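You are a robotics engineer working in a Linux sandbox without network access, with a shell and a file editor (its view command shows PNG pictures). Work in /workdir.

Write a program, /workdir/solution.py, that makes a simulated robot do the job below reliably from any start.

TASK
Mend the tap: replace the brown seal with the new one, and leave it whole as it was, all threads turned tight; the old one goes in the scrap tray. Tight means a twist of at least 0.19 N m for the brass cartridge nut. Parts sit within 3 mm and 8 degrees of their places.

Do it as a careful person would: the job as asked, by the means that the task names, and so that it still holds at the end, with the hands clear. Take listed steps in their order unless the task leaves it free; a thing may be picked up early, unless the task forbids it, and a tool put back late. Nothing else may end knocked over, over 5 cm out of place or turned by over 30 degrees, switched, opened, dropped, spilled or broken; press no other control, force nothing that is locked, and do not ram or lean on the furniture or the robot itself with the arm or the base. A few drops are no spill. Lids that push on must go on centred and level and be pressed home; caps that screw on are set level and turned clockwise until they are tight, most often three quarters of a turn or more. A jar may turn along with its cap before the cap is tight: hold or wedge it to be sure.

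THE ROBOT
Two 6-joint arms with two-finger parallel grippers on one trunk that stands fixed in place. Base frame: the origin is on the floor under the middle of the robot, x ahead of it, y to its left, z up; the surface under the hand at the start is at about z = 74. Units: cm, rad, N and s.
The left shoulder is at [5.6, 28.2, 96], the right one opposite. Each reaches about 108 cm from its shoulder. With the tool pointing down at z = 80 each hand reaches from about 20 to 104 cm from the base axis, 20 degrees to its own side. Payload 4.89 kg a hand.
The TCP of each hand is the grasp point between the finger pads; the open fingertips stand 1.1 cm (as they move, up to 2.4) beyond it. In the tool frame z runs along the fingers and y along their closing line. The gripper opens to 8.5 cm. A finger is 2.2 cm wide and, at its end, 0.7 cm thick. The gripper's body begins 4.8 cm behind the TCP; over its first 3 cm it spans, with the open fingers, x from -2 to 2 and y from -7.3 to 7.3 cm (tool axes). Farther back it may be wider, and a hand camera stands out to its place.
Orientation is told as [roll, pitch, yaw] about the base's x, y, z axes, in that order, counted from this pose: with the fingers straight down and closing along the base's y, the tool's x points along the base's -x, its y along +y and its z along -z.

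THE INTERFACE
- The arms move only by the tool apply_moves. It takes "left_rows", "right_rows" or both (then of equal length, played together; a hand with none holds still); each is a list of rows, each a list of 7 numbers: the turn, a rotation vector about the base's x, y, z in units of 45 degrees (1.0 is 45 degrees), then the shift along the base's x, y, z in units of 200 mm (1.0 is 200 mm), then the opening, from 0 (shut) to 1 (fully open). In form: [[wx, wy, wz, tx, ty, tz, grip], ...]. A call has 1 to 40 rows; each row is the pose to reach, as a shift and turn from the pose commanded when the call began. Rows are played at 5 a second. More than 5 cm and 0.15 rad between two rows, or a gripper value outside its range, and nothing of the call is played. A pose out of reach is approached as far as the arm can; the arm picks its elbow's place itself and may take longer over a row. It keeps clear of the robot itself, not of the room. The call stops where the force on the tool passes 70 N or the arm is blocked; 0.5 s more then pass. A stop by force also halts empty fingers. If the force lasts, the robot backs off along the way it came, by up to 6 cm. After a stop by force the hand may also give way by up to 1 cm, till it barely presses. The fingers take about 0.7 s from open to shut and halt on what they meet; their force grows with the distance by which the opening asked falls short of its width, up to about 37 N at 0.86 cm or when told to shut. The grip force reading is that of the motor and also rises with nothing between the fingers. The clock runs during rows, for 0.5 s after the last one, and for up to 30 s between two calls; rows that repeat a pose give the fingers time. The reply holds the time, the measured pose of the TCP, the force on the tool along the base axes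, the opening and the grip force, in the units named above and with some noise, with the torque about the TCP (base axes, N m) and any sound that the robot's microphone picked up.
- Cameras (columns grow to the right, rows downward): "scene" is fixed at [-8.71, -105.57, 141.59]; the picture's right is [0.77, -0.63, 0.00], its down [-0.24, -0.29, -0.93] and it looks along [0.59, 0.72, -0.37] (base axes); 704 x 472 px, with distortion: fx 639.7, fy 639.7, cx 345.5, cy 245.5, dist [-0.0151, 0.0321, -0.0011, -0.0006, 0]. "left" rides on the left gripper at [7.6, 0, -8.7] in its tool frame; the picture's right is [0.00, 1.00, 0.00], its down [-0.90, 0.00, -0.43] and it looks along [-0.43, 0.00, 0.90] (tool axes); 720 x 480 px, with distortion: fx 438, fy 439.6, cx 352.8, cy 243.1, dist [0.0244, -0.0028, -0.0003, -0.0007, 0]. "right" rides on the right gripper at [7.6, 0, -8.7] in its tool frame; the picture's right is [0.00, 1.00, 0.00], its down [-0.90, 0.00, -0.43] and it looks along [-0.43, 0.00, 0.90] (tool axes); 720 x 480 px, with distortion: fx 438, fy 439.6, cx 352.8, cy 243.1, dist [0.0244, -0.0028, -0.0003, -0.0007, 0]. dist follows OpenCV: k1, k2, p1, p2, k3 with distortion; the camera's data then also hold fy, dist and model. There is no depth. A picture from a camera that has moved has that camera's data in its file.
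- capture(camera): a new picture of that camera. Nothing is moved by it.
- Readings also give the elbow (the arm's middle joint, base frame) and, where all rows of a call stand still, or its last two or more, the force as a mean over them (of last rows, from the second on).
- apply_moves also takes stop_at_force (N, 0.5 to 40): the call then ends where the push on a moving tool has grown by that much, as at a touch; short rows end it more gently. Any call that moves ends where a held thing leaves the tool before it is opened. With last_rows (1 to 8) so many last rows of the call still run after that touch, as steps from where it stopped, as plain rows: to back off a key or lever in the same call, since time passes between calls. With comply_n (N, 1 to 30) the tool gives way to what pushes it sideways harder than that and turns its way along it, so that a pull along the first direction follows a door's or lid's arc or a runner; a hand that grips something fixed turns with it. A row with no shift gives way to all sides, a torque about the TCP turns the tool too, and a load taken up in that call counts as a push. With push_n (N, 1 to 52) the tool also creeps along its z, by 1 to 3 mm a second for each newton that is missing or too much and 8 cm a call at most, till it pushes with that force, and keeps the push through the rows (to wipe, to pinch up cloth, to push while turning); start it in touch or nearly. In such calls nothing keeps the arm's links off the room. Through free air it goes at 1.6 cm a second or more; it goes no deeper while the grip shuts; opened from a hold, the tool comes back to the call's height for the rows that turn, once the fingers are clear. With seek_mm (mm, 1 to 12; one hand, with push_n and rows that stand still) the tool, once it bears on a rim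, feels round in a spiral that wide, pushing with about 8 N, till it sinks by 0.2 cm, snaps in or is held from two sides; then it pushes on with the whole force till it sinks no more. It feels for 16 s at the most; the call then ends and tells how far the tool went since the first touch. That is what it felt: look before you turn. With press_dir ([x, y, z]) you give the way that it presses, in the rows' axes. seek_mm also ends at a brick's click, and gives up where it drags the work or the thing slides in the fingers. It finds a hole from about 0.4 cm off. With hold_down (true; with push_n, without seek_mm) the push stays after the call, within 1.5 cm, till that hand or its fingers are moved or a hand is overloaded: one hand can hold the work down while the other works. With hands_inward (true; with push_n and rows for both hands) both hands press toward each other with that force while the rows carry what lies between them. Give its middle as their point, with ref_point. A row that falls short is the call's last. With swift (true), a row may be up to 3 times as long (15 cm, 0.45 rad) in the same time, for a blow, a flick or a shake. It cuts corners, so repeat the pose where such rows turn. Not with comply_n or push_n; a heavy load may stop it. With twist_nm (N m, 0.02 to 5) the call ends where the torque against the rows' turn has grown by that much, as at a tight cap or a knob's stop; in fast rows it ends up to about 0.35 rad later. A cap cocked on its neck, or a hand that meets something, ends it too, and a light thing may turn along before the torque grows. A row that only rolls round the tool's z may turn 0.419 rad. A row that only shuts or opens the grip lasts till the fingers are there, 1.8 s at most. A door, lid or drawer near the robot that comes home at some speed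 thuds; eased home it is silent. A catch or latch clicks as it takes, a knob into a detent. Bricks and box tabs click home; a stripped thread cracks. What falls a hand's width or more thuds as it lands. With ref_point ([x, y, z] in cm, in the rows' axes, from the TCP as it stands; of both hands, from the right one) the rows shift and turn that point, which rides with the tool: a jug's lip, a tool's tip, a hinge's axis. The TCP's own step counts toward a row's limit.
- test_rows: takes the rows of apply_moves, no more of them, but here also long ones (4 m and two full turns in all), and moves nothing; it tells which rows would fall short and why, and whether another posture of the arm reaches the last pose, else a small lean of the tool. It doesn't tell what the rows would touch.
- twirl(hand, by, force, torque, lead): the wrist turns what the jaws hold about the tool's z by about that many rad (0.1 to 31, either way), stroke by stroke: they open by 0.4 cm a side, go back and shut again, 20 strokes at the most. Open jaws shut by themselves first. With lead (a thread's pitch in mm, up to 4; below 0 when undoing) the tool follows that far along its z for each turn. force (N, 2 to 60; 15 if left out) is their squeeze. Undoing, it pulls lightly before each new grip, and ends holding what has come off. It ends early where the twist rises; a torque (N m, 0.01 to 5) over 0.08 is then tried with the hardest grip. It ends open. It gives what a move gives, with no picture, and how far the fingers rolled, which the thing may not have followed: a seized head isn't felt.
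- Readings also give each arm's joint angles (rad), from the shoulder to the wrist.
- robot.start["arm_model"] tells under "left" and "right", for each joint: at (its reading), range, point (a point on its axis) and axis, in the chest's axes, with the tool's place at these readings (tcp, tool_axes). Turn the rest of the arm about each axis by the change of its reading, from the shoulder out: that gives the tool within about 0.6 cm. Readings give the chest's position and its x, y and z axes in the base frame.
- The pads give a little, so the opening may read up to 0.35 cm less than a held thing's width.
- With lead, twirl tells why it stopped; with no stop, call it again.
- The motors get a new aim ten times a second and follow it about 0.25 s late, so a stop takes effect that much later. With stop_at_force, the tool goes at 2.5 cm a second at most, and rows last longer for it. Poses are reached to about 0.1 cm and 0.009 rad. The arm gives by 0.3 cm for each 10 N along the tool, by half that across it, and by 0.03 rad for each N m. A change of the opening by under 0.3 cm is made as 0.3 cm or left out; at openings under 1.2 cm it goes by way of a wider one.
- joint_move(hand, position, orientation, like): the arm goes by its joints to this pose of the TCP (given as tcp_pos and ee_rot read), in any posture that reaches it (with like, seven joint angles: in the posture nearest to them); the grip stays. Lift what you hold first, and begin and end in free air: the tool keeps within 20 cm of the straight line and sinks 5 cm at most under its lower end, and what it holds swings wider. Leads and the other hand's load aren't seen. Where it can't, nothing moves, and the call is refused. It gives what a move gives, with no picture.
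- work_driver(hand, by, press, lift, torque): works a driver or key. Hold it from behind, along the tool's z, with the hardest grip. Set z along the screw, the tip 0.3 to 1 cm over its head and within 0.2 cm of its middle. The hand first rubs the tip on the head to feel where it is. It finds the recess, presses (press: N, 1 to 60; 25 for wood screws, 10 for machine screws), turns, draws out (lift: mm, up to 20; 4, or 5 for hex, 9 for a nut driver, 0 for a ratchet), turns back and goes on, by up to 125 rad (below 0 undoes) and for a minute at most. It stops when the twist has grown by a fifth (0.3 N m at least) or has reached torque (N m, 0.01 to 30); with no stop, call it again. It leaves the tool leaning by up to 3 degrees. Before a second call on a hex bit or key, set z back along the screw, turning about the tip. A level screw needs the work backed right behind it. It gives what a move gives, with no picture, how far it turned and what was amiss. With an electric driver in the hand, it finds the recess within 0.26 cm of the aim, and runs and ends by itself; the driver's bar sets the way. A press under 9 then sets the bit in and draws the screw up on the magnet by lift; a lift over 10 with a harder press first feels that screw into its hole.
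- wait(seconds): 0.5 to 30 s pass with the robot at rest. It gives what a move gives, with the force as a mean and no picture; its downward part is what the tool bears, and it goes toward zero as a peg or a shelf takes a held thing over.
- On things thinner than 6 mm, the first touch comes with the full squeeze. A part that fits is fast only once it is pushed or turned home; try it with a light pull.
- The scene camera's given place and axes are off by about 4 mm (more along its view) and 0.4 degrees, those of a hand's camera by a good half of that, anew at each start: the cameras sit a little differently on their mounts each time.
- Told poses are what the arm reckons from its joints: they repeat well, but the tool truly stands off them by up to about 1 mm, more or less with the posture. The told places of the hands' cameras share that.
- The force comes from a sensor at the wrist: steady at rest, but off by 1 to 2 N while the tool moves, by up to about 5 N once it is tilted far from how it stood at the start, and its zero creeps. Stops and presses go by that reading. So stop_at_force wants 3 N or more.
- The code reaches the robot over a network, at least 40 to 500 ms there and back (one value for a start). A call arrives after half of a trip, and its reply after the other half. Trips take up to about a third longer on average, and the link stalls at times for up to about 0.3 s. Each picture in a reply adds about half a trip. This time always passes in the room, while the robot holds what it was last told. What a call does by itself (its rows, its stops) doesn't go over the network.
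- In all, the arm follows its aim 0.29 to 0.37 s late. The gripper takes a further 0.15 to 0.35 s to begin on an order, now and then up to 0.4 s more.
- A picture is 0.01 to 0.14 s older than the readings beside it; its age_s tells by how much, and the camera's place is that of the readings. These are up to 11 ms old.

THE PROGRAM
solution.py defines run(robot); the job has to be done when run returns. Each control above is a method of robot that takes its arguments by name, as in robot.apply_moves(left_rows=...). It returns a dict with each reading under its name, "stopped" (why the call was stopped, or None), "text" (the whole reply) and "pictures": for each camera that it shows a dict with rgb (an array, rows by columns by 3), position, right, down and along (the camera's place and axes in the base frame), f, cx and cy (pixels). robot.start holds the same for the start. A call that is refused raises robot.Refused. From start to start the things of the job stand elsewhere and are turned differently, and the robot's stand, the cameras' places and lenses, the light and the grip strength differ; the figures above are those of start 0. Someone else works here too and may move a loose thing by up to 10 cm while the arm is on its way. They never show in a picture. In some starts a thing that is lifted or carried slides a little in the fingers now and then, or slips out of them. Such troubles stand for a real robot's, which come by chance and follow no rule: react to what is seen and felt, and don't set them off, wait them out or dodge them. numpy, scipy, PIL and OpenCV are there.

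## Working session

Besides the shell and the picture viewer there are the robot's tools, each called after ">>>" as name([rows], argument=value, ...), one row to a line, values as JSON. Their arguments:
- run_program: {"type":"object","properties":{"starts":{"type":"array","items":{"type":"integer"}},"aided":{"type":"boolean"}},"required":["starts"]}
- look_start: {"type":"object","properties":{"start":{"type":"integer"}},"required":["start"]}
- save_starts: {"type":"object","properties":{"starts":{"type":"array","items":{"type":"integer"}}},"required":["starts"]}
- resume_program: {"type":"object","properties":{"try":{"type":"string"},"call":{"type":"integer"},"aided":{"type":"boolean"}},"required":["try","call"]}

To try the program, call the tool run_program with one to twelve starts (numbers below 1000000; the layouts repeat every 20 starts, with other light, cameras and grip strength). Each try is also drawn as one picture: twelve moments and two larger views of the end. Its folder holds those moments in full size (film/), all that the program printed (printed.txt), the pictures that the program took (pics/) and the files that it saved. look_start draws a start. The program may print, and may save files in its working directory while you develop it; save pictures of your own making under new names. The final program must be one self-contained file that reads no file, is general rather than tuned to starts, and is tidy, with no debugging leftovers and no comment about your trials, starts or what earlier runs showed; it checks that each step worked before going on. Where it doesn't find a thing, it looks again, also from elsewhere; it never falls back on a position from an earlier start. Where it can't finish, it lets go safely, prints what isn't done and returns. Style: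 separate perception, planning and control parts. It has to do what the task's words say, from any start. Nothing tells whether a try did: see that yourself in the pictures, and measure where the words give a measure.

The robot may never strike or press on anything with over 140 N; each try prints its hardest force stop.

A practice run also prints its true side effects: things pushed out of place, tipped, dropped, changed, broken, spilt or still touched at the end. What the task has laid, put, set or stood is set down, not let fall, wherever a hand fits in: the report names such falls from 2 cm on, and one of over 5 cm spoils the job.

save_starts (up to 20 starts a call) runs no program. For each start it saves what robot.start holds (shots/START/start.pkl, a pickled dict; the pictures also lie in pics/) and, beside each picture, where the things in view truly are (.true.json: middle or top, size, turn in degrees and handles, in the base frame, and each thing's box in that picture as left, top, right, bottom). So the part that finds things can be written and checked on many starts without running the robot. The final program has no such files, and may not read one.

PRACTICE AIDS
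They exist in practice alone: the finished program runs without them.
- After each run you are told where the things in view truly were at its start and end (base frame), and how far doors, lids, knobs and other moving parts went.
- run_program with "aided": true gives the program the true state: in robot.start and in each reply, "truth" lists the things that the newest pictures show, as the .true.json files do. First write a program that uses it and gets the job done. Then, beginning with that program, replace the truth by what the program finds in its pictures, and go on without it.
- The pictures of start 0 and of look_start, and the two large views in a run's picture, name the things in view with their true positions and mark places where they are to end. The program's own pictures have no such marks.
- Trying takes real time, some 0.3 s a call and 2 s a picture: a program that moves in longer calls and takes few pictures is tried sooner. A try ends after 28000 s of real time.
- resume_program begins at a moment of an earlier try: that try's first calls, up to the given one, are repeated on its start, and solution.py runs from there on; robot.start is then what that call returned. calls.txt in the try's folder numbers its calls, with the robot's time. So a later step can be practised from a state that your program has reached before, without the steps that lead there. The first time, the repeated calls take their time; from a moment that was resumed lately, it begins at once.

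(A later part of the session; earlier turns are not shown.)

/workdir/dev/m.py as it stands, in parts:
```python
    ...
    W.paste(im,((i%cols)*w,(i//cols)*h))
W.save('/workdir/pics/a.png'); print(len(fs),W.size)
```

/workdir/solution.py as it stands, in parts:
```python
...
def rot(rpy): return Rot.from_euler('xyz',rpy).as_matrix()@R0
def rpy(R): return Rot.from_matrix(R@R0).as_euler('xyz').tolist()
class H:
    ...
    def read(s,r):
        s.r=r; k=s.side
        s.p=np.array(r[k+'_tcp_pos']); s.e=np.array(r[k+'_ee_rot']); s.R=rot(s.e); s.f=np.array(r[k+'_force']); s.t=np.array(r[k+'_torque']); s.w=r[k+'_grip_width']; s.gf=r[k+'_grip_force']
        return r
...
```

```bash
cd /workdir; for r in 019 020 021; do echo == $r; sed -e 's/ *\[".*joints allow.*\]"\]//' runs/${r}_start3/printed.txt | sed -e 's/intool[^]]*\]//; s/tilt0//; s/stopped in row/SR/' | cut -c1-190 | tail -60 | head -60; done | head -150; cat runs/020_start3/solution.py | tail -30
```

```text
== 019
   truth: brass cartridge nut [63.0, -1.0, 85.7] [4.9, 4.9, 3.0] y145.0 t0 [84.1, 87.2]
       t506.3 z87.33 yaw2.606 f[1.1, 2.6, 2.3] tz-0.01 ask0.00 w4.93 gf36.4 [63.0, -1.0, 85.7]  y145.0  dz-1.63  
roll   t508.0 z87.3 yaw1.604 f[1.2, 2.6, 1.6] tz0.03 ask0.00 w4.86 gf37.1 [63.0, -1.0, 85.6]  y88.0  dz-1.70  
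roll   t509.7 z87.28 yaw0.604 f[0.8, 3.0, 1.7] tz0.05 ask0.00 w4.86 gf36.4 [63.0, -1.0, 85.6]  y30.0  dz-1.68  
roll   t511.4 z87.24 yaw-0.403 f[-0.2, 0.4, 2.2] tz0.04 ask0.00 w4.86 gf36.6 [63.0, -1.0, 85.6]  y-27.0  dz-1.64  
roll   t513.1 z87.22 yaw-1.397 f[0.4, -0.6, -0.2] tz0.02 ask0.00 w4.86 gf36.2 [63.0, -1.0, 85.6]  y-84.0  dz-1.62  
roll   t514.8 z87.2 yaw-2.394 f[-0.3, 0.0, 0.3] tz0.02 ask0.00 w4.86 gf36.3 [63.0, -1.0, 85.5]  y-141.0  dz-1.70  
grip   t516.5 z87.2 yaw-2.394 f[-0.3, 0.2, 0.4] tz-0.03 ask5.80 w5.82 gf0.0 [63.0, -1.0, 85.5]  y-141.0  dz-1.70  
roll   t520.3 z87.21 yaw2.606 f[-0.4, -0.2, 1.3] tz-0.03 ask5.80 w5.82 gf0.0 [63.0, -1.0, 85.5]  y-141.0  dz-1.71  
grip   t522.4 z87.22 yaw2.604 f[-0.7, 0.2, 3.5] tz-0.03 ask0.00 w4.93 gf35.9 [63.0, -1.0, 85.5]  y-141.0  dz-1.72  
roll   t526.8 z87.1 yaw-2.398 f[0.4, -0.7, 3.3] tz0.01 ask0.00 w4.93 gf36.3 [63.0, -1.0, 85.4]  y-68.0  dz-1.70  
grip   t528.7 z86.99 yaw-2.398 f[0.4, -0.1, 0.2] tz-0.01 ask5.80 w5.82 gf0.0 [63.0, -1.0, 85.4]  y-68.0  dz-1.59  
roll   t532.4 z86.99 yaw2.602 f[0.0, -0.8, 0.7] tz-0.02 ask5.80 w5.82 gf0.0 [63.0, -1.0, 85.4]  y-68.0  dz-1.59  
grip   t535.0 z87.01 yaw2.601 f[0.4, -0.5, 0.6] tz-0.01 ask0.00 w4.93 gf36.4 [63.0, -1.0, 85.4]  y-68.0  dz-1.61  
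       t536.3 z87.01 yaw2.601 f[0.0, -0.9, 3.1] tz-0.02 ask0.00 w4.93 gf36.4 [63.0, -1.0, 85.4]  y-68.0  dz-1.61  
roll   t540.0 z86.91 yaw-2.4 f[1.4, 2.1, 0.0] tz0.01 ask0.00 w4.93 gf36.2 [63.0, -1.0, 85.3]  y5.0  dz-1.61  
grip   t541.8 z86.92 yaw-2.401 f[-1.0, -0.1, -0.3] tz-0.03 ask5.80 w5.79 gf0.0 [63.0, -1.0, 85.3]  y5.0  dz-1.62  
roll   t545.5 z86.9 yaw2.602 f[-0.2, -0.6, -0.2] tz-0.03 ask5.80 w5.79 gf0.0 [63.0, -1.0, 85.3]  y5.0  dz-1.60  
grip   t548.0 z86.91 yaw2.6 f[-0.1, -0.4, 0.0] tz-0.03 ask0.00 w4.93 gf36.7 [63.0, -1.0, 85.3]  y5.0  dz-1.61  
       t549.4 z86.91 yaw2.6 f[-0.3, -0.3, 2.4] tz-0.04 ask0.00 w4.93 gf36.0 [63.0, -1.0, 85.3]  y5.0  dz-1.61  
roll   t553.1 z86.77 yaw-2.402 f[1.1, 1.5, 1.3] tz-0.03 ask0.00 w4.93 gf36.3 [63.0, -1.0, 85.2]  y79.0  dz-1.57  
grip   t555.0 z86.78 yaw-2.394 f[-0.5, -0.8, -0.1] tz-0.02 ask5.80 w5.79 gf0.0 [63.0, -1.0, 85.2]  y79.0  dz-1.58  
roll   t558.8 z86.77 yaw2.604 f[-0.1, -0.5, 0.1] tz-0.01 ask5.80 w5.79 gf0.1 [63.0, -1.0, 85.2]  y79.0  dz-1.57  
grip   t560.9 z86.81 yaw2.602 f[-1.6, -1.3, 0.4] tz0.02 ask0.00 w4.93 gf36.5 [63.0, -1.0, 85.2]  y79.0  dz-1.61  
       t562.3 z86.81 yaw2.602 f[-0.1, -0.5, 3.2] tz-0.05 ask0.00 w4.93 gf35.7 [63.0, -1.0, 85.2]  y79.0  dz-1.61  
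roll   t566.1 z86.67 yaw-2.403 f[-1.2, 4.1, -0.2] tz-0.01 ask0.00 w4.93 gf36.4 [63.0, -1.0, 85.1]  y152.0  dz-1.57  
grip   t568.0 z86.65 yaw-2.395 f[-0.5, 0.2, -0.3] tz-0.04 ask5.80 w5.82 gf0.0 [63.0, -1.0, 85.1]  y152.0  dz-1.55  
roll   t571.7 z86.68 yaw2.607 f[0.1, -0.4, -0.2] tz-0.02 ask5.80 w5.82 gf0.0 [63.0, -1.0, 85.1]  y152.0  dz-1.58  
grip   t574.5 z86.7 yaw2.605 f[1.2, 0.1, -0.3] tz0.0 ask0.00 w4.93 gf36.7 [63.0, -1.0, 85.1]  y152.0  dz-1.60  
       t575.8 z86.7 yaw2.606 f[1.5, 0.3, 1.9] tz-0.05 ask0.00 w4.93 gf36.3 [63.0, -1.0, 85.1]  y152.0  dz-1.60  
roll   t577.0 z86.61 yaw2.278 f[2.5, 2.4, -0.4] tz0.0 ask0.00 w4.86 gf36.2 [63.0, -1.0, 85.1]  y159.0  dz-1.51 SR 3 (right hand): the torque grew by the amount asked; the commanded pose is  
tight  t578.6 z86.6 yaw2.285 f[-0.1, 0.1, -0.1] tz0.01 ask0.00 w4.86 gf36.4 [63.0, -1.0, 85.1]  y159.0  dz-1.50  
tight  t580.1 z86.6 yaw2.253 f[-1.4, -0.6, 0.1] tz0.0 ask0.00 w4.86 gf36.0 [63.0, -1.0, 85.1]  y158.0  dz-1.50  
tight  t581.6 z86.6 yaw2.227 f[-1.7, -0.4, 1.2] tz0.02 ask0.00 w4.86 gf36.1 [63.0, -1.0, 85.1]  y156.0  dz-1.50  
tight  t583.3 z86.61 yaw2.194 f[-1.5, -0.5, -0.2] tz-0.01 ask0.00 w4.86 gf36.1 [63.0, -1.0, 85.1]  y154.0  dz-1.51  
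tight  t584.8 z86.61 yaw2.164 f[0.7, 0.7, 0.4] tz0.0 ask0.00 w4.86 gf36.0 [63.0, -1.0, 85.1]  y153.0  dz-1.51  
tight  t586.3 z86.6 yaw2.135 f[-0.5, -0.5, -0.2] tz-0.02 ask0.00 w4.86 gf36.6 [63.0, -1.0, 85.1]  y151.0  dz-1.50  
tight  t587.8 z86.61 yaw2.103 f[1.2, 1.0, 0.2] tz-0.01 ask0.00 w4.86 gf36.4 [63.0, -1.0, 85.1]  y149.0  dz-1.51  
tight  t589.4 z86.61 yaw2.07 f[0.4, -0.6, 0.9] tz-0.02 ask0.00 w4.86 gf36.4 [63.0, -1.0, 85.1]  y148.0  dz-1.51  
== 020
   truth: brass cartridge nut [63.0, -1.0, 85.1] [4.9, 4.9, 3.0] y147.0 t0 [83.6, 86.6]
       t591.1 z86.59 yaw2.07 f[-0.6, -0.8, -0.1] tz-0.04 ask0.00 w4.86 gf36.5 [63.0, -1.0, 85.1]  y147.0  dz-1.49  
roll   t592.3 z86.62 yaw1.808 f[1.5, 2.9, -0.6] tz0.05 ask0.00 w4.93 gf36.3 [63.0, -1.0, 85.1]  y161.0  dz-1.52 SR 3 (right hand): the torque grew by the amount asked; the commanded pose is 
['chest position: [-0.0, 0.01, 96.0]', 'chest axes: [[1.0, 0.0, 0.0], [0.0, 1.0, -0.0001], [0.0, 0.0001, 1.0]]', 'SR 3 (right hand): the torque grew by the amount asked; the commanded pose i
tight  t593.8 z86.62 yaw1.838 f[1.4, 0.1, 1.3] tz0.0 ask0.00 w4.93 gf35.9 [63.0, -1.0, 85.1]  y163.0  dz-1.52  
tight  t595.4 z86.62 yaw1.787 f[-1.2, -0.6, 1.9] tz-0.02 ask0.00 w4.93 gf35.3 [63.0, -1.0, 85.1]  y160.0  dz-1.52  
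tight  t596.9 z86.62 yaw1.743 f[-1.0, -0.6, 0.8] tz-0.02 ask0.00 w4.93 gf35.7 [63.0, -1.0, 85.1]  y157.0  dz-1.52  
tight  t598.4 z86.61 yaw1.69 f[1.2, -0.5, -0.3] tz0.0 ask0.00 w4.93 gf35.7 [63.0, -1.0, 85.1]  y154.0  dz-1.51  
tight  t599.9 z86.61 yaw1.64 f[0.1, -0.4, 1.0] tz-0.01 ask0.00 w4.93 gf36.3 [63.0, -1.0, 85.1]  y151.0  dz-1.51  
tight  t601.4 z86.61 yaw1.588 f[-0.7, 0.0, 0.0] tz-0.06 ask0.00 w4.93 gf35.8 [63.0, -1.0, 85.1]  y148.0  dz-1.51  
tight  t602.9 z86.61 yaw1.545 f[-1.4, 0.1, 1.7] tz-0.02 ask0.00 w4.93 gf35.9 [63.0, -1.0, 85.1]  y146.0  dz-1.51  
tight  t604.5 z86.6 yaw1.49 f[2.9, 3.5, -0.8] tz0.02 ask0.00 w4.93 gf36.0 [63.0, -1.0, 85.0]  y143.0  dz-1.60  
tight  t606.0 z86.6 yaw1.443 f[1.7, 3.1, 1.5] tz0.0 ask0.00 w4.93 gf35.6 [63.0, -1.0, 85.0]  y140.0  dz-1.60  
tight  t607.5 z86.6 yaw1.403 f[1.0, 0.0, 0.2] tz0.48 ask0.00 w4.93 gf36.2 [63.0, -1.0, 85.0]  y140.0  dz-1.60  
tight  t609.0 z86.6 yaw1.354 f[0.9, -0.7, 0.0] tz0.57 ask0.00 w4.86 gf36.5 [63.0, -1.0, 85.0]  y140.0  dz-1.60  
tight  t610.6 z86.6 yaw1.306 f[0.8, -0.6, 0.0] tz0.45 ask0.00 w4.93 gf36.2 [63.0, -1.0, 85.0]  y140.0  dz-1.60  
tight  t612.1 z86.6 yaw1.258 f[0.6, 1.1, 0.3] tz0.46 ask0.00 w4.93 gf36.6 [63.0, -1.0, 85.0]  y140.0  dz-1.60  
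tight  t613.6 z86.59 yaw1.199 f[1.0, 1.0, -0.1] tz0.38 ask0.00 w4.93 gf35.6 [63.0, -1.0, 85.0]  y140.0  dz-1.59  
tight  t615.1 z86.59 yaw1.157 f[0.5, 0.1, 0.3] tz0.45 ask0.00 w4.86 gf36.3 [63.0, -1.0, 85.0]  y140.0  dz-1.59  
tight  t616.7 z86.59 yaw1.105 f[0.1, 0.2, 0.0] tz0.49 ask0.00 w4.93 gf35.5 [63.0, -1.0, 85.0]  y140.0  dz-1.59  
tight  t618.2 z86.59 yaw1.056 f[-0.2, -1.4, -0.5] tz0.47 ask0.00 w4.93 gf35.5 [63.0, -1.0, 85.0]  y140.0  dz-1.59  
tight  t619.7 z86.59 yaw1.009 f[1.6, 1.5, 0.7] tz0.56 ask0.00 w4.93 gf35.6 [63.0, -1.0, 85.0]  y140.0  dz-1.59  
tight  t621.2 z86.59 yaw0.955 f[1.2, 0.1, 0.7] tz0.57 ask0.00 w4.86 gf36.5 [63.0, -1.0, 85.0]  y140.0  dz-1.59  
tight  t622.7 z86.59 yaw0.913 f[1.5, 0.3, -0.7] tz0.6 ask0.00 w4.93 gf36.6 [63.0, -1.0, 85.0]  y140.0  dz-1.59  
== 021
   truth: brass cartridge nut [63.0, -1.0, 85.0] [4.9, 4.9, 3.0] y140.0 t0 [83.5, 86.5]
grip   t625.0 z86.59 yaw0.89 f[-0.5, 0.3, 0.5] tz-0.02 ask5.80 w5.82 gf0.0 [63.0, -1.0, 85.0]  y140.0  dz-1.59  
grip   t627.1 z86.61 yaw0.89 f[0.1, 0.1, 0.3] tz-0.01 ask0.00 w4.93 gf36.1 [63.0, -1.0, 85.0]  y140.0  dz-1.61  
undo   t628.6 z86.61 yaw0.941 f[-1.0, -0.6, 1.2] tz0.01 ask0.00 w4.93 gf36.5 [63.0, -1.0, 85.0]  y142.0  dz-1.61  
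undo   t630.2 z86.61 yaw0.988 f[0.5, 0.1, 0.0] tz-0.01 ask0.00 w4.93 gf36.7 [63.0, -1.0, 85.1]  y145.0  dz-1.51  
undo   t631.7 z86.61 yaw1.037 f[1.9, 0.0, -0.2] tz-0.04 ask0.00 w4.93 gf36.4 [63.0, -1.0, 85.1]  y148.0  dz-1.51  
undo   t633.2 z86.61 yaw1.091 f[0.3, 0.3, 0.6] tz-0.08 ask0.00 w4.93 gf36.2 [63.0, -1.0, 85.1]  y151.0  dz-1.51  
undo   t634.7 z86.61 yaw1.14 f[0.9, 0.8, 0.0] tz0.0 ask0.00 w4.93 gf36.4 [63.0, -1.0, 85.1]  y154.0  dz-1.51  
undo   t636.3 z86.61 yaw1.185 f[0.5, 0.9, -0.3] tz-0.01 ask0.00 w4.93 gf36.5 [63.0, -1.0, 85.1]  y156.0  dz-1.51  
undo   t637.8 z86.61 yaw1.239 f[-1.6, -0.6, 1.5] tz0.0 ask0.00 w4.93 gf36.4 [63.0, -1.0, 85.1]  y159.0  dz-1.51  
slow   t642.2 z86.6 yaw0.909 f[-0.2, 0.3, -0.5] tz-0.14 ask0.00 w4.93 gf36.4 [63.0, -1.0, 85.0]  y141.0  dz-1.60 SR 19 (right hand): the torque grew by the amount asked; the commanded pose i
wait   t643.5 z86.6 yaw0.909 f[-0.2, 0.2, -0.7] tz-0.16 ask0.00 w4.93 gf36.5 [63.0, -1.0, 85.0]  y141.0  dz-1.60  
grip   t645.4 z86.6 yaw0.909 f[-0.1, 0.5, -0.7] tz-0.03 ask5.80 w5.82 gf0.1 [63.0, -1.0, 85.0]  y141.0  dz-1.60  
grip   t647.5 z86.61 yaw0.909 f[-0.1, 0.5, -0.9] tz-0.03 ask0.00 w4.93 gf36.7 [63.0, -1.0, 85.0]  y141.0  dz-1.61  
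undo   t649.0 z86.61 yaw0.946 f[2.2, -0.1, -0.1] tz-0.03 ask0.00 w4.93 gf36.2 [63.0, -1.0, 85.0]  y143.0  dz-1.61  
undo   t650.5 z86.61 yaw0.972 f[1.2, -0.9, 0.6] tz0.0 ask0.00 w4.93 gf36.8 [63.0, -1.0, 85.1]  y144.0  dz-1.51  
undo   t652.0 z86.6 yaw1.003 f[-0.3, 0.3, 0.0] tz0.02 ask0.00 w4.93 gf36.4 [63.0, -1.0, 85.1]  y146.0  dz-1.50  
undo   t653.5 z86.6 yaw1.035 f[-0.7, -0.8, -0.7] tz-0.01 ask0.00 w4.93 gf36.5 [63.0, -1.0, 85.1]  y148.0  dz-1.50  
slow   t655.3 z86.59 yaw0.915 f[-0.1, 0.2, 0.5] tz-0.06 ask0.00 w4.93 gf36.5 [63.0, -1.0, 85.0]  y142.0  dz-1.59 SR 5 (right hand): the torque grew by the amount asked; the commanded pose is
grip   t657.3 z86.59 yaw0.92 f[-0.2, 0.0, 0.4] tz-0.02 ask6.20 w6.24 gf0.0 [63.0, -1.0, 85.0]  y143.0  dz-1.59  
       t658.8 z95.61 yaw0.92 f[0.0, 0.1, -0.2] tz-0.03 ask6.20 w6.24 gf0.1 [63.0, -1.0, 85.0]  y143.0  dz-10.61  
           t661.3 p[65.98, -18.02, 94.99] e[-0.001, 0.002, 0.004] f[0.2, 0.1, 0.0] t[-0.03, -0.02, -0.02] w7.52 gf0.0  
           t663.0 p[65.9, -17.96, 85.02] e[-0.001, 0.002, 0.004] f[-0.5, 0.2, 0.5] t[-0.07, -0.12, -0.01] w7.52 gf0.0  
   truth: chrome dome [65.9, -18.0, 75.8] [5.6, 5.6, 3.6] y-90.0 t0 [74.0, 77.6]
           t665.1 p[65.93, -18.05, 77.01] e[0.0, 0.002, -0.005] f[-0.7, 0.3, 0.7] t[-0.08, -0.15, -0.03] w7.52 gf0.0  
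grip   t667.7 z77.03 yaw-0.005 f[-1.0, 0.1, 0.4] tz-0.02 ask0.00 w5.6 gf36.6 [65.9, -18.1, 75.8]  y-90.0  dz-1.23  
       t669.9 z94.93 yaw-0.005 f[0.0, -1.0, 0.1] tz-0.04 ask0.00 w5.6 gf36.3 [66.0, -18.1, 93.8]  y-90.0  dz-1.13  
       t672.0 z95.01 yaw0.003 f[0.5, 0.1, -0.5] tz-0.04 ask0.00 w5.6 gf37.1 [63.0, -1.0, 93.8]  y-90.0  dz-1.21  
       t673.5 z91.05 yaw0.004 f[-1.0, 0.2, 0.4] tz-0.01 ask0.00 w5.6 gf36.5 [63.1, -1.0, 89.8] tilt1 y-90.0  dz-1.25  
       t677.7 z86.57 yaw0.004 f[-0.6, 0.0, 1.3] tz0.0 ask0.00 w5.6 gf36.3 [63.0, -1.1, 85.4]  y-90.0  dz-1.17 SR 18 (right hand): the force on the tool changed by as much as was asked; the 
grip   t679.6 z86.57 yaw0.004 f[-0.7, -0.4, 1.0] tz-0.01 ask6.80 w6.75 gf0.0 [63.0, -1.1, 85.4]  y-90.0  dz-1.17  
       t681.2 z95.55 yaw0.004 f[0.2, -0.3, -0.5] tz-0.05 ask6.80 w6.75 gf0.0 [63.0, -1.1, 85.4]  y-90.0  dz-10.15  
           t683.5 p[48.01, -13.03, 95.02] e[0.0, -0.002, 0.003] f[-0.2, 0.0, 0.3] t[-0.02, -0.07, -0.03] w6.46 gf0.1  
           t685.2 p[48.14, -12.95, 84.97] e[-0.004, 0.005, -0.005] f[-0.3, 0.4, 0.4] t[-0.09, -0.09, 0.0] w6.46 gf0.1  
   truth: tap lever [44.7, -13.0, 75.3] [4.4, 11.0, 2.6] y-90.0 t0 [74.0, 76.6]
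           t687.3 p[47.96, -13.0, 76.66] e[0.002, -0.003, 0.003] f[-1.3, 0.5, -0.1] t[-0.1, -0.21, -0.02] w6.46 gf0.0  
grip   t689.9 z76.66 yaw0.003 f[-0.9, 0.6, -0.2] tz-0.01 ask0.00 w4.42 gf37.1 [44.7, -13.1, 75.3]  y-90.0  dz-1.36  
       t692.2 z95.04 yaw-0.005 f[0.2, -0.3, -1.3] tz-0.04 ask0.00 w4.42 gf36.7 [44.8, -13.0, 93.7]  y-91.0  dz-1.34  
       t694.6 z94.96 yaw0.004 f[-0.2, -0.6, -1.2] tz-0.05 ask0.00 w4.42 gf36.1 [59.7, -1.0, 93.6]  y-90.0  dz-1.36  
       t695.9 z92.52 yaw-0.005 f[0.3, -0.3, -1.3] tz-0.04 ask0.00 w4.42 gf36.8 [59.8, -1.0, 91.2]  y-91.0  dz-1.32  
       t698.1 z91.57 yaw-0.005 f[-0.5, 0.2, -1.7] tz-0.02 ask0.00 w4.42 gf36.6 [59.7, -1.0, 90.2]  y-91.0  dz-1.37 SR 7 (right hand): the force on the tool changed by as much as was asked; t
       t699.6 z91.43 yaw-0.005 f[-0.3, -0.2, -0.9] tz-0.02 ask0.00 w4.42 gf36.4 [59.7, -1.0, 90.1]  y-91.0  dz-1.33  
       t701.1 z91.3 yaw-0.005 f[-0.2, 0.2, -0.5] tz-0.03 ask0.00 w4.42 gf36.1 [59.7, -1.0, 89.9]  y-91.0  dz-1.40  
       t702.6 z91.18 yaw-0.005 f[-0.1, 0.5, -0.1] tz-0.03 ask0.00 w4.42 gf36.4 [59.7, -1.0, 89.8]  y-91.0  dz-1.38  
       t704.1 z91.07 yaw-0.005 f[0.1, -0.2, -0.4] tz-0.02 ask0.00 w4.42 gf36.6 [59.7, -1.0, 89.7]  y-91.0  dz-1.37  
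       t705.6 z90.92 yaw-0.005 f[0.1, -0.1, -0.6] tz-0.03 ask0.00 w4.42 gf36.9 [59.7, -1.0, 89.5]  y-91.0  dz-1.42  
       t707.1 z90.75 yaw-0.005 f[0.2, 0.1, -1.1] tz-0.02 ask0.00 w4.42 gf37.2 [59.7, -1.0, 89.4]  y-91.0  dz-1.35  
        return s.rel(np.array(p)-s.p,w,**kw)
    def grip(s,width,tag='grip',**kw): return s.rel(g=width/8.5,hold=2,tag=tag,**kw)
    def jm(s,p,e,tag='jm'):
        s.read(s.robot.joint_move(hand=s.side,position=[float(x) for x in p],orientation=[float(x) for x in e])); s.log(tag)
    def wait(s,t=0.6,tag='wait'): s.read(s.robot.wait(seconds=t)); s.log(tag)
    def cap(s,cam=None,only=None):
        r=s.robot.capture(camera=cam or s.side)
        print('   truth:',' | '.join(f"{t['name']} {t['centre']} {t['size']} y{t['yaw']} t{t['tilt']} {t['foot_top_z']}" for t in r.get('truth',[]) if 'centre' in t and (any(o in t['name'] for o in only) if only else t['name'] not in('scrap tray','seal rest','tap leaflet'))))
        return r
def roll(h,a,**kw):
    n=int(np.ceil(abs(a)/0.41))
    ax=-h.R[:,2]
    return h.rows([[*(ax*a*k/n/(np.pi/4)),0,0,0,h.g] for k in list(range(1,n+1))+[n]],'roll',**kw)
def tcp_for(pt,e,depth):
    return np.array(pt)-rot(e)[:,2]*depth
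def tcp_at(pt,e,off):
    return np.array(pt)-rot(e)@np.array(off)
def T(h,name):
    return [t for t in h.r['truth'] if name in t['name'] and 'centre' in t][0]
def run(robot):
    R=H(robot,'right'); L=H(robot,'left')
    R.watch='nut'
    R.cap(only=['nut'])
    c=np.array([62.98,-0.95])
    R.rel([0,0,-0.1],hold=1)
    roll(R,-4.4,twist_nm=0.15)
    print(R.r['text'].split('\n')[-3:])
    for k in range(20):
        R.rel(w=[0,0,-0.05],hold=2,tag='tight')
        if abs(R.t[2])>0.6: break
```

```bash
cd /workdir; cat > dev/ortho.py <<'EOF'
import pickle,json,numpy as np,cv2,sys
def proj(c,P):
    d=P-np.array(c['position']); x=d@np.array(c['right']); y=d@np.array(c['down']); z=d@np.array(c['along'])
    z=np.maximum(z,1e-3);x=x/z;y=y/z
    k1,k2,p1,p2,k3=c['dist']; r2=x*x+y*y; s=1+k1*r2+k2*r2*r2
    u=x*s+2*p1*x*y+p2*(r2+2*x*x); v=y*s+p1*(r2+2*y*y)+2*p2*x*y
    u=np.where(r2<1.3,u,99)
    return c['f']*u+c['cx'],c['fy']*v+c['cy']
tiles=[]
for s in range(int(sys.argv[1]),int(sys.argv[2])):
    st=pickle.load(open(f'shots/{s}/start.pkl','rb'))
    T=[t for k in('right','left','scene') for t in json.load(open(f'shots/{s}/pics/000_{k}.true.json'))['things']]
    tap=[t for t in T if t['name']=='chrome dome'][0]['centre']
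    xs=tap[0]+np.arange(30,-45,-0.25); ys=tap[1]+np.arange(55,-55,-0.25)
    X,Y=np.meshgrid(xs,ys,indexing='ij'); P=np.stack([X,Y,X*0+74],-1)
    out=np.zeros(X.shape+(3,),np.uint8)
    for k in('scene','left','right'):
        c=st['pictures'][k]; u,v=proj(c,P)
        im=cv2.remap(c['rgb'],u.astype('f4'),v.astype('f4'),cv2.INTER_LINEAR)
        m=(u>0)&(u<c['rgb'].shape[1]-1)&(v>0)&(v<(c['rgb'].shape[0]-1 if k=='scene' else 330))
        out[m]=im[m]
    for g in range(-40,31,10): out[int((30-g)*4)%300,::4]=(0,255,0)
    for g in range(-50,51,10): out[::4,int((55-g)*4)]=(0,255,0)
    cv2.putText(out,f'{s} {tap[:2]}',(5,20),0,0.6,(255,255,0),2)
    tiles.append(out)
rows=[np.hstack(tiles[i:i+3]) for i in range(0,len(tiles)-2,3)]
cv2.imwrite('pics/a.png',np.vstack(rows)[...,::-1])
EOF
python3 dev/ortho.py 0 12; python3 - <<'EOF'
import json,pickle
for s in range(20):
    T=[t for k in('right','left','scene') for t in json.load(open(f'/workdir/shots/{s}/pics/000_{k}.true.json'))['things']]
    g=lambda n:([t for t in T if t['name']==n and 'centre' in t] or [None])[0]
    tap=g('chrome dome')['centre']
    f=lambda t: None if t is None else (round(t['centre'][0]-tap[0],1),round(t['centre'][1]-tap[1],1),t['yaw'])
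    st=pickle.load(open(f'/workdir/shots/{s}/start.pkl','rb'))
    print(s,tap[:2],'rest',f(g('seal rest')),'leaf',f(g('tap leaflet')),'tray',f(g('scrap tray')),st['left_tcp_pos'],st['right_tcp_pos'])
EOF
```

```text
0 [68.0, 4.0] rest (5.6, -28.3, -114.0) leaf None tray (3.0, 30.0, -90.0) [64.17, 26.84, 110.4] [54.08, -14.83, 110.94]
1 [68.0, -6.0] rest (-2.4, -17.4, -105.0) leaf None tray None [53.59, 16.42, 115.96] [51.29, -22.52, 113.88]
2 [68.0, -1.0] rest (-9.4, -18.0, -89.0) leaf None tray None [49.23, 26.82, 118.16] [50.78, -23.78, 111.08]
3 [63.0, -1.0] rest (-9.5, -26.1, -123.0) leaf (25.0, -24.1, -80.0) tray (3.0, 30.0, -90.0) [52.98, 18.37, 107.9] [52.61, -19.24, 109.74]
4 [68.0, -6.0] rest (4.3, -20.9, -111.0) leaf None tray (3.0, 30.0, -90.0) [59.99, 17.36, 109.82] [56.31, -31.96, 114.86]
5 [68.0, -6.0] rest (-11.0, -18.3, -86.0) leaf (19.3, -25.6, -101.0) tray (3.0, 30.0, -90.0) [54.28, 14.03, 113.27] [59.2, -24.84, 110.23]
6 [73.0, -11.0] rest (-14.0, -14.1, -51.0) leaf None tray None [54.79, 11.77, 114.74] [60.69, -35.79, 115.81]
7 [68.0, 9.0] rest (-7.0, -21.2, -58.0) leaf None tray (3.0, 30.0, -90.0) [61.69, 40.53, 113.57] [53.44, -16.86, 118.34]
8 [68.0, 9.0] rest (-12.3, -29.5, -120.0) leaf None tray None [47.86, 29.08, 118.49] [53.37, -17.04, 114.3]
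9 [63.0, -1.0] rest (3.4, -28.7, -87.0) leaf (19.7, -24.7, -93.0) tray (3.0, 30.0, -90.0) [50.5, 24.29, 108.03] [62.49, -28.57, 108.31]
10 [63.0, 4.0] rest (-9.7, -18.1, -93.0) leaf None tray None [53.49, 32.12, 118.26] [52.0, -20.76, 115.57]
11 [63.0, -1.0] rest (-5.4, -27.2, -73.0) leaf None tray (3.0, 30.0, -90.0) [62.46, 26.67, 109.69] [50.88, -23.61, 110.82]
12 [73.0, -6.0] rest None leaf None tray (3.0, 30.0, -90.0) [54.04, 15.05, 107.85] [52.04, -20.83, 115.58]
13 [68.0, -1.0] rest (-9.0, -15.0, -74.0) leaf None tray (3.0, 30.0, -90.0) [56.5, 20.05, 109.32] [53.16, -17.79, 116.57]
14 [68.0, -6.0] rest (-12.3, -19.5, -76.0) leaf None tray (3.0, 30.0, -90.0) [53.8, 15.76, 109.42] [50.32, -24.7, 118.16]
15 [73.0, -6.0] rest (-12.5, -19.1, -90.0) leaf None tray None [51.79, 21.49, 115.99] [56.51, -28.91, 111.67]
16 [63.0, -6.0] rest (1.3, -27.6, -113.0) leaf None tray None [45.89, 12.0, 117.64] [57.98, -34.5, 112.98]
17 [68.0, -1.0] rest (-3.1, -30.3, -122.0) leaf None tray None [50.21, 24.94, 115.06] [51.72, -21.41, 112.91]
18 [73.0, -1.0] rest (-1.4, -26.5, -101.0) leaf (16.8, -20.8, -93.0) tray (3.0, 30.0, -90.0) [60.61, 27.0, 109.93] [56.3, -23.84, 112.24]
19 [73.0, 4.0] rest (-7.4, -15.7, -129.0) leaf None tray (3.0, 30.0, -90.0) [50.79, 23.74, 109.35] [52.58, -19.34, 110.52]
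```

View /workdir/pics/a.png

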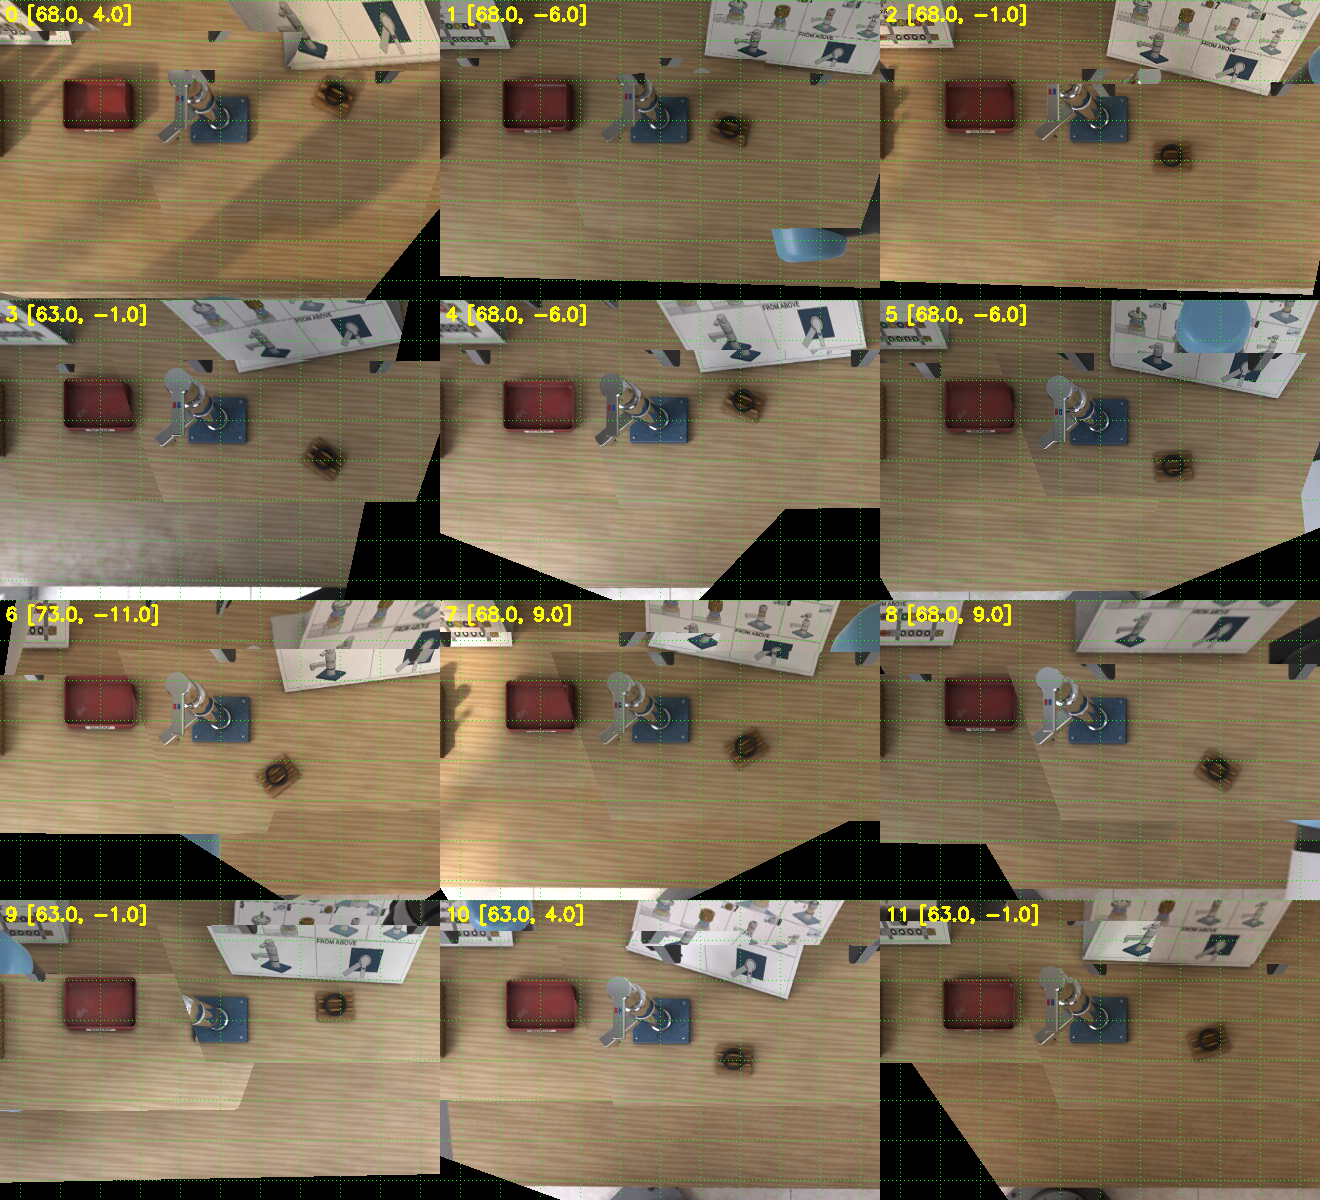

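```bash
cd /workdir; cat > dev/ctl.py <<'EOF'
import numpy as np, pickle
from scipy.spatial.transform import Rotation as Rot
DOWN=np.diag([-1.,1,-1]); UP=np.array([0,0,1.])
def tool_rot(yaw=0.,pitch=0.,roll=0.): return Rot.from_euler('xyz',[roll,pitch,yaw]).as_matrix()@DOWN
def heading(a): return np.array([np.cos(a),np.sin(a)])
def wrap(a): return (a+np.pi)%(2*np.pi)-np.pi
LOG=[]
class Arm:
    watch=None
    def __init__(s,robot,side):
        s.robot=robot; s.side=side; s._read(robot.start); s.asked=0 if s.squeeze>15 else min(8.5,s.width); s.truth=robot.start.get('truth',[])
    def _read(s,r):
        k=s.side; s.reply=r
        s.pos=np.array(r[k+'_tcp_pos']); s.rpy=np.array(r[k+'_ee_rot']); s.rot=tool_rot(*s.rpy[::-1])
        s.force=np.array(r[k+'_force']); s.torque=np.array(r[k+'_torque']); s.width=r[k+'_grip_width']; s.squeeze=r[k+'_grip_force']
        s.stopped=r.get('stopped'); s.heard=' '.join(l for l in r.get('text','').split('\n') if 'heard' in l)
        s.truth=r.get('truth',[])
    def true(s,name):
        T=[t for t in s.truth if name in t['name'] and 'centre' in t]
        return T[0] if T else None
    def log(s,tag):
        t=s.true(s.watch) if s.watch else None
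        tt=f"{t['centre']} T{t['tilt']} Y{t['yaw']:.0f} in{np.round(s.rot.T@(np.array(t['centre'])-s.pos),2).tolist()}" if t else ''
        print(f"{tag:6s} {s.reply['time_s']} p{s.pos.tolist()} e{np.round(s.rpy,2).tolist()} f{s.force.tolist()} tz{s.torque[2]} a{s.asked:.1f} w{s.width} g{s.squeeze}",tt,(s.stopped or '').replace('stopped in row','SR').replace('(right hand): the','')[:50],s.heard)
    def play(s,turns,shifts,opening,tag='',**kw):
        rows=[[*map(float,np.array(w)/(np.pi/4)),*map(float,np.array(d)/20),float(opening/8.5)] for w,d in zip(turns,shifts)]
        s._read(s.robot.apply_moves(**{s.side+'_rows':rows},**kw)); s.asked=opening; s.log(tag)
    def shift(s,d=(0,0,0),w=(0,0,0),opening=None,step=3.,hold=1,tag='',**kw):
        d=np.array(d,float); w=np.array(w,float)
        n=int(min(40-hold,max(1,np.ceil(np.linalg.norm(d)/step),np.ceil(np.linalg.norm(w)/0.13))))
        a=np.r_[np.arange(1,n+1)/n,[1]*hold][:,None]
        s.play(a*w,a*d,s.asked if opening is None else opening,tag,**kw)
    def move(s,pos,rot=None,**kw):
        w=Rot.from_matrix(rot@s.rot.T).as_rotvec() if rot is not None else np.zeros(3)
        s.shift(np.array(pos)-s.pos,w,**kw)
    def grip(s,opening): s.shift(opening=opening,hold=2,tag='grip')
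    def roll(s,a,rise=0.,step=0.41,**kw):
        n=int(np.ceil(abs(a)/step)); k=np.r_[np.arange(1,n+1)/n,1][:,None]
        s.play(-k*a*s.rot[:,2],k*0*UP,s.asked,'roll',**kw)
    def wait(s,t=0.5): s._read(s.robot.wait(seconds=t)); s.log('wait')
    def look(s,tag,cam=None):
        r=s.robot.capture(camera=cam or s.side); s.truth=r.get('truth',[])
        p=dict(r['pictures'][cam or s.side]); p.pop('rgb')
        LOG.append(dict(tag=tag,cam=cam or s.side,pic=p,truth=s.truth,pos=s.pos,rot=s.rot,width=s.width,time=s.reply['time_s']))
        pickle.dump(LOG,open('log.pkl','wb'))
        s.log('LOOK '+tag); return r['pictures'][cam or s.side]
EOF
cat > dev/e.py <<'EOF'
PARTS={ # grip z on tap, open, width, grip z on table, reach, azimuth, yaw
 'lever':dict(z=90.0,open=6.5,w=4.42,table=76.6,reach=0,c=3.3,az=np.pi,yaw=0,slot=(-27,0)),
 'dome':dict(z=86.55,open=7.5,w=5.6,table=77.0,reach=0,c=0,az=0,yaw=0,slot=(-15,24)),
 'nut':dict(z=86.5,open=6.5,w=4.9,table=77.05,reach=0,c=0,az=0,yaw=0,slot=(-15,12)),
 'bearing':dict(z=84.95,open=7.0,w=5.18,table=76.17,reach=0,c=0,az=0,yaw=0,slot=(-15,0)),
 'spout':dict(z=83.55,open=4.5,w=2.59,table=78.27,reach=5,c=4.65,az=np.radians(130),yaw=-0.873,slot=(-27,13)),
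}
HIGH=95.
def where(R,name):
    t=R.true(name); P=PARTS[name]; az=np.radians(t['yaw']-90)
    return np.array(t['centre'][:2])-P['c']*heading(az), (wrap(az-P['az']) if P['c'] else 0.)
def grip_xy(P,xy,turn=0): return xy+P['reach']*heading(P['az']+turn)
def park(R,name,tap):
    P=PARTS[name]; rot=tool_rot(P['yaw']); xy=grip_xy(P,tap+P['slot'])
    R.look(name+' lifted')
    R.move([*xy,R.pos[2]],rot); R.move([*xy,P['table']+2.5],rot)
    R.look(name+' over table')
    R.shift([0,0,-3.5],step=0.25,stop_at_force=4,tag='down')
    R.grip(P['open']); R.shift([0,0,8]); R.look(name+' parked near')
    R.move([*xy,HIGH],rot); R.look(name+' parked')
def take(R,name,tap):
    P=PARTS[name]; R.watch=name; rot=tool_rot(P['yaw']); xy=grip_xy(P,tap)
    R.move([*xy,HIGH],rot,opening=P['open']); R.look(name+' on tap')
    R.move([*xy,P['z']+3],rot); R.move([*xy,P['z']],rot,step=0.5,stop_at_force=6)
    R.grip(0); R.look(name+' gripped')
def unscrew(R,tap):
    R.watch='nut'
    R.move([*tap,HIGH],tool_rot(0),opening=6.5); R.look('nut on tap')
    R.move([*tap,89.5],tool_rot(0)); R.move([*tap,86.5],tool_rot(0),step=0.5,stop_at_force=6)
    R.grip(0); y=R.pos[1]; R.grip(6.2); R.roll(-np.pi/2); R.grip(0); x=R.pos[0]; R.grip(6.2)
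    tap=np.array([x,y]); print('AXIS',tap)
    R.roll(-0.8); turned=0
    for k in range(6):
        R.move([*tap,86.5+turned*0.15/(2*np.pi)],tool_rot(-2.37))
        R.grip(0)
        if k==0:
            for j in range(3): R.roll(0.1,step=0.05)
        R.shift([0,0,0.12])
        a=(2.37 if k<5 else 0.)-R.rpy[2]
        R.roll(a); turned+=a+(0.3 if k==0 else 0)
        if k<5: R.grip(6.2); R.roll(-4.74)
    print('turned',turned)
    R.shift([0,0,1.],step=0.2,stop_at_force=6)
    return tap
def strip(robot,R,L):
    R.look('start'); t=R.true('dome') or L.true('dome')
    L.move([38,58,115],tool_rot(0))
    tap=np.array(t['centre'][:2])
    R.move([tap[0]-8,tap[1]-12,108],tool_rot(0)); R.look('survey right')
    R.move([tap[0]-8,tap[1]+14,108],tool_rot(0)); R.look('survey left')
    R.move([*tap,100],tool_rot(0)); R.look('survey tap')
    take(R,'lever',tap); R.shift([0,0,2],step=0.3); R.shift([0,0,3]); park(R,'lever',tap)
    take(R,'dome',tap); R.shift([0,0,HIGH-R.pos[2]],step=1.5); park(R,'dome',tap)
    tap=unscrew(R,tap); R.shift([0,0,HIGH-R.pos[2]],step=1.5); park(R,'nut',tap)
    take(R,'bearing',tap); R.shift([0,0,HIGH-R.pos[2]],step=1.); park(R,'bearing',tap)
    take(R,'spout',tap); R.shift([0,0,HIGH-R.pos[2]],step=1.); park(R,'spout',tap)
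    return tap
def run(robot):
    R=Arm(robot,'right'); L=Arm(robot,'left')
    tap=strip(robot,R,L)
    R.watch='brown'
    R.move([*tap,100],tool_rot(0),opening=7); R.look('column')
EOF
cat dev/ctl.py dev/e.py > solution.py
```

```text
(no output)
```

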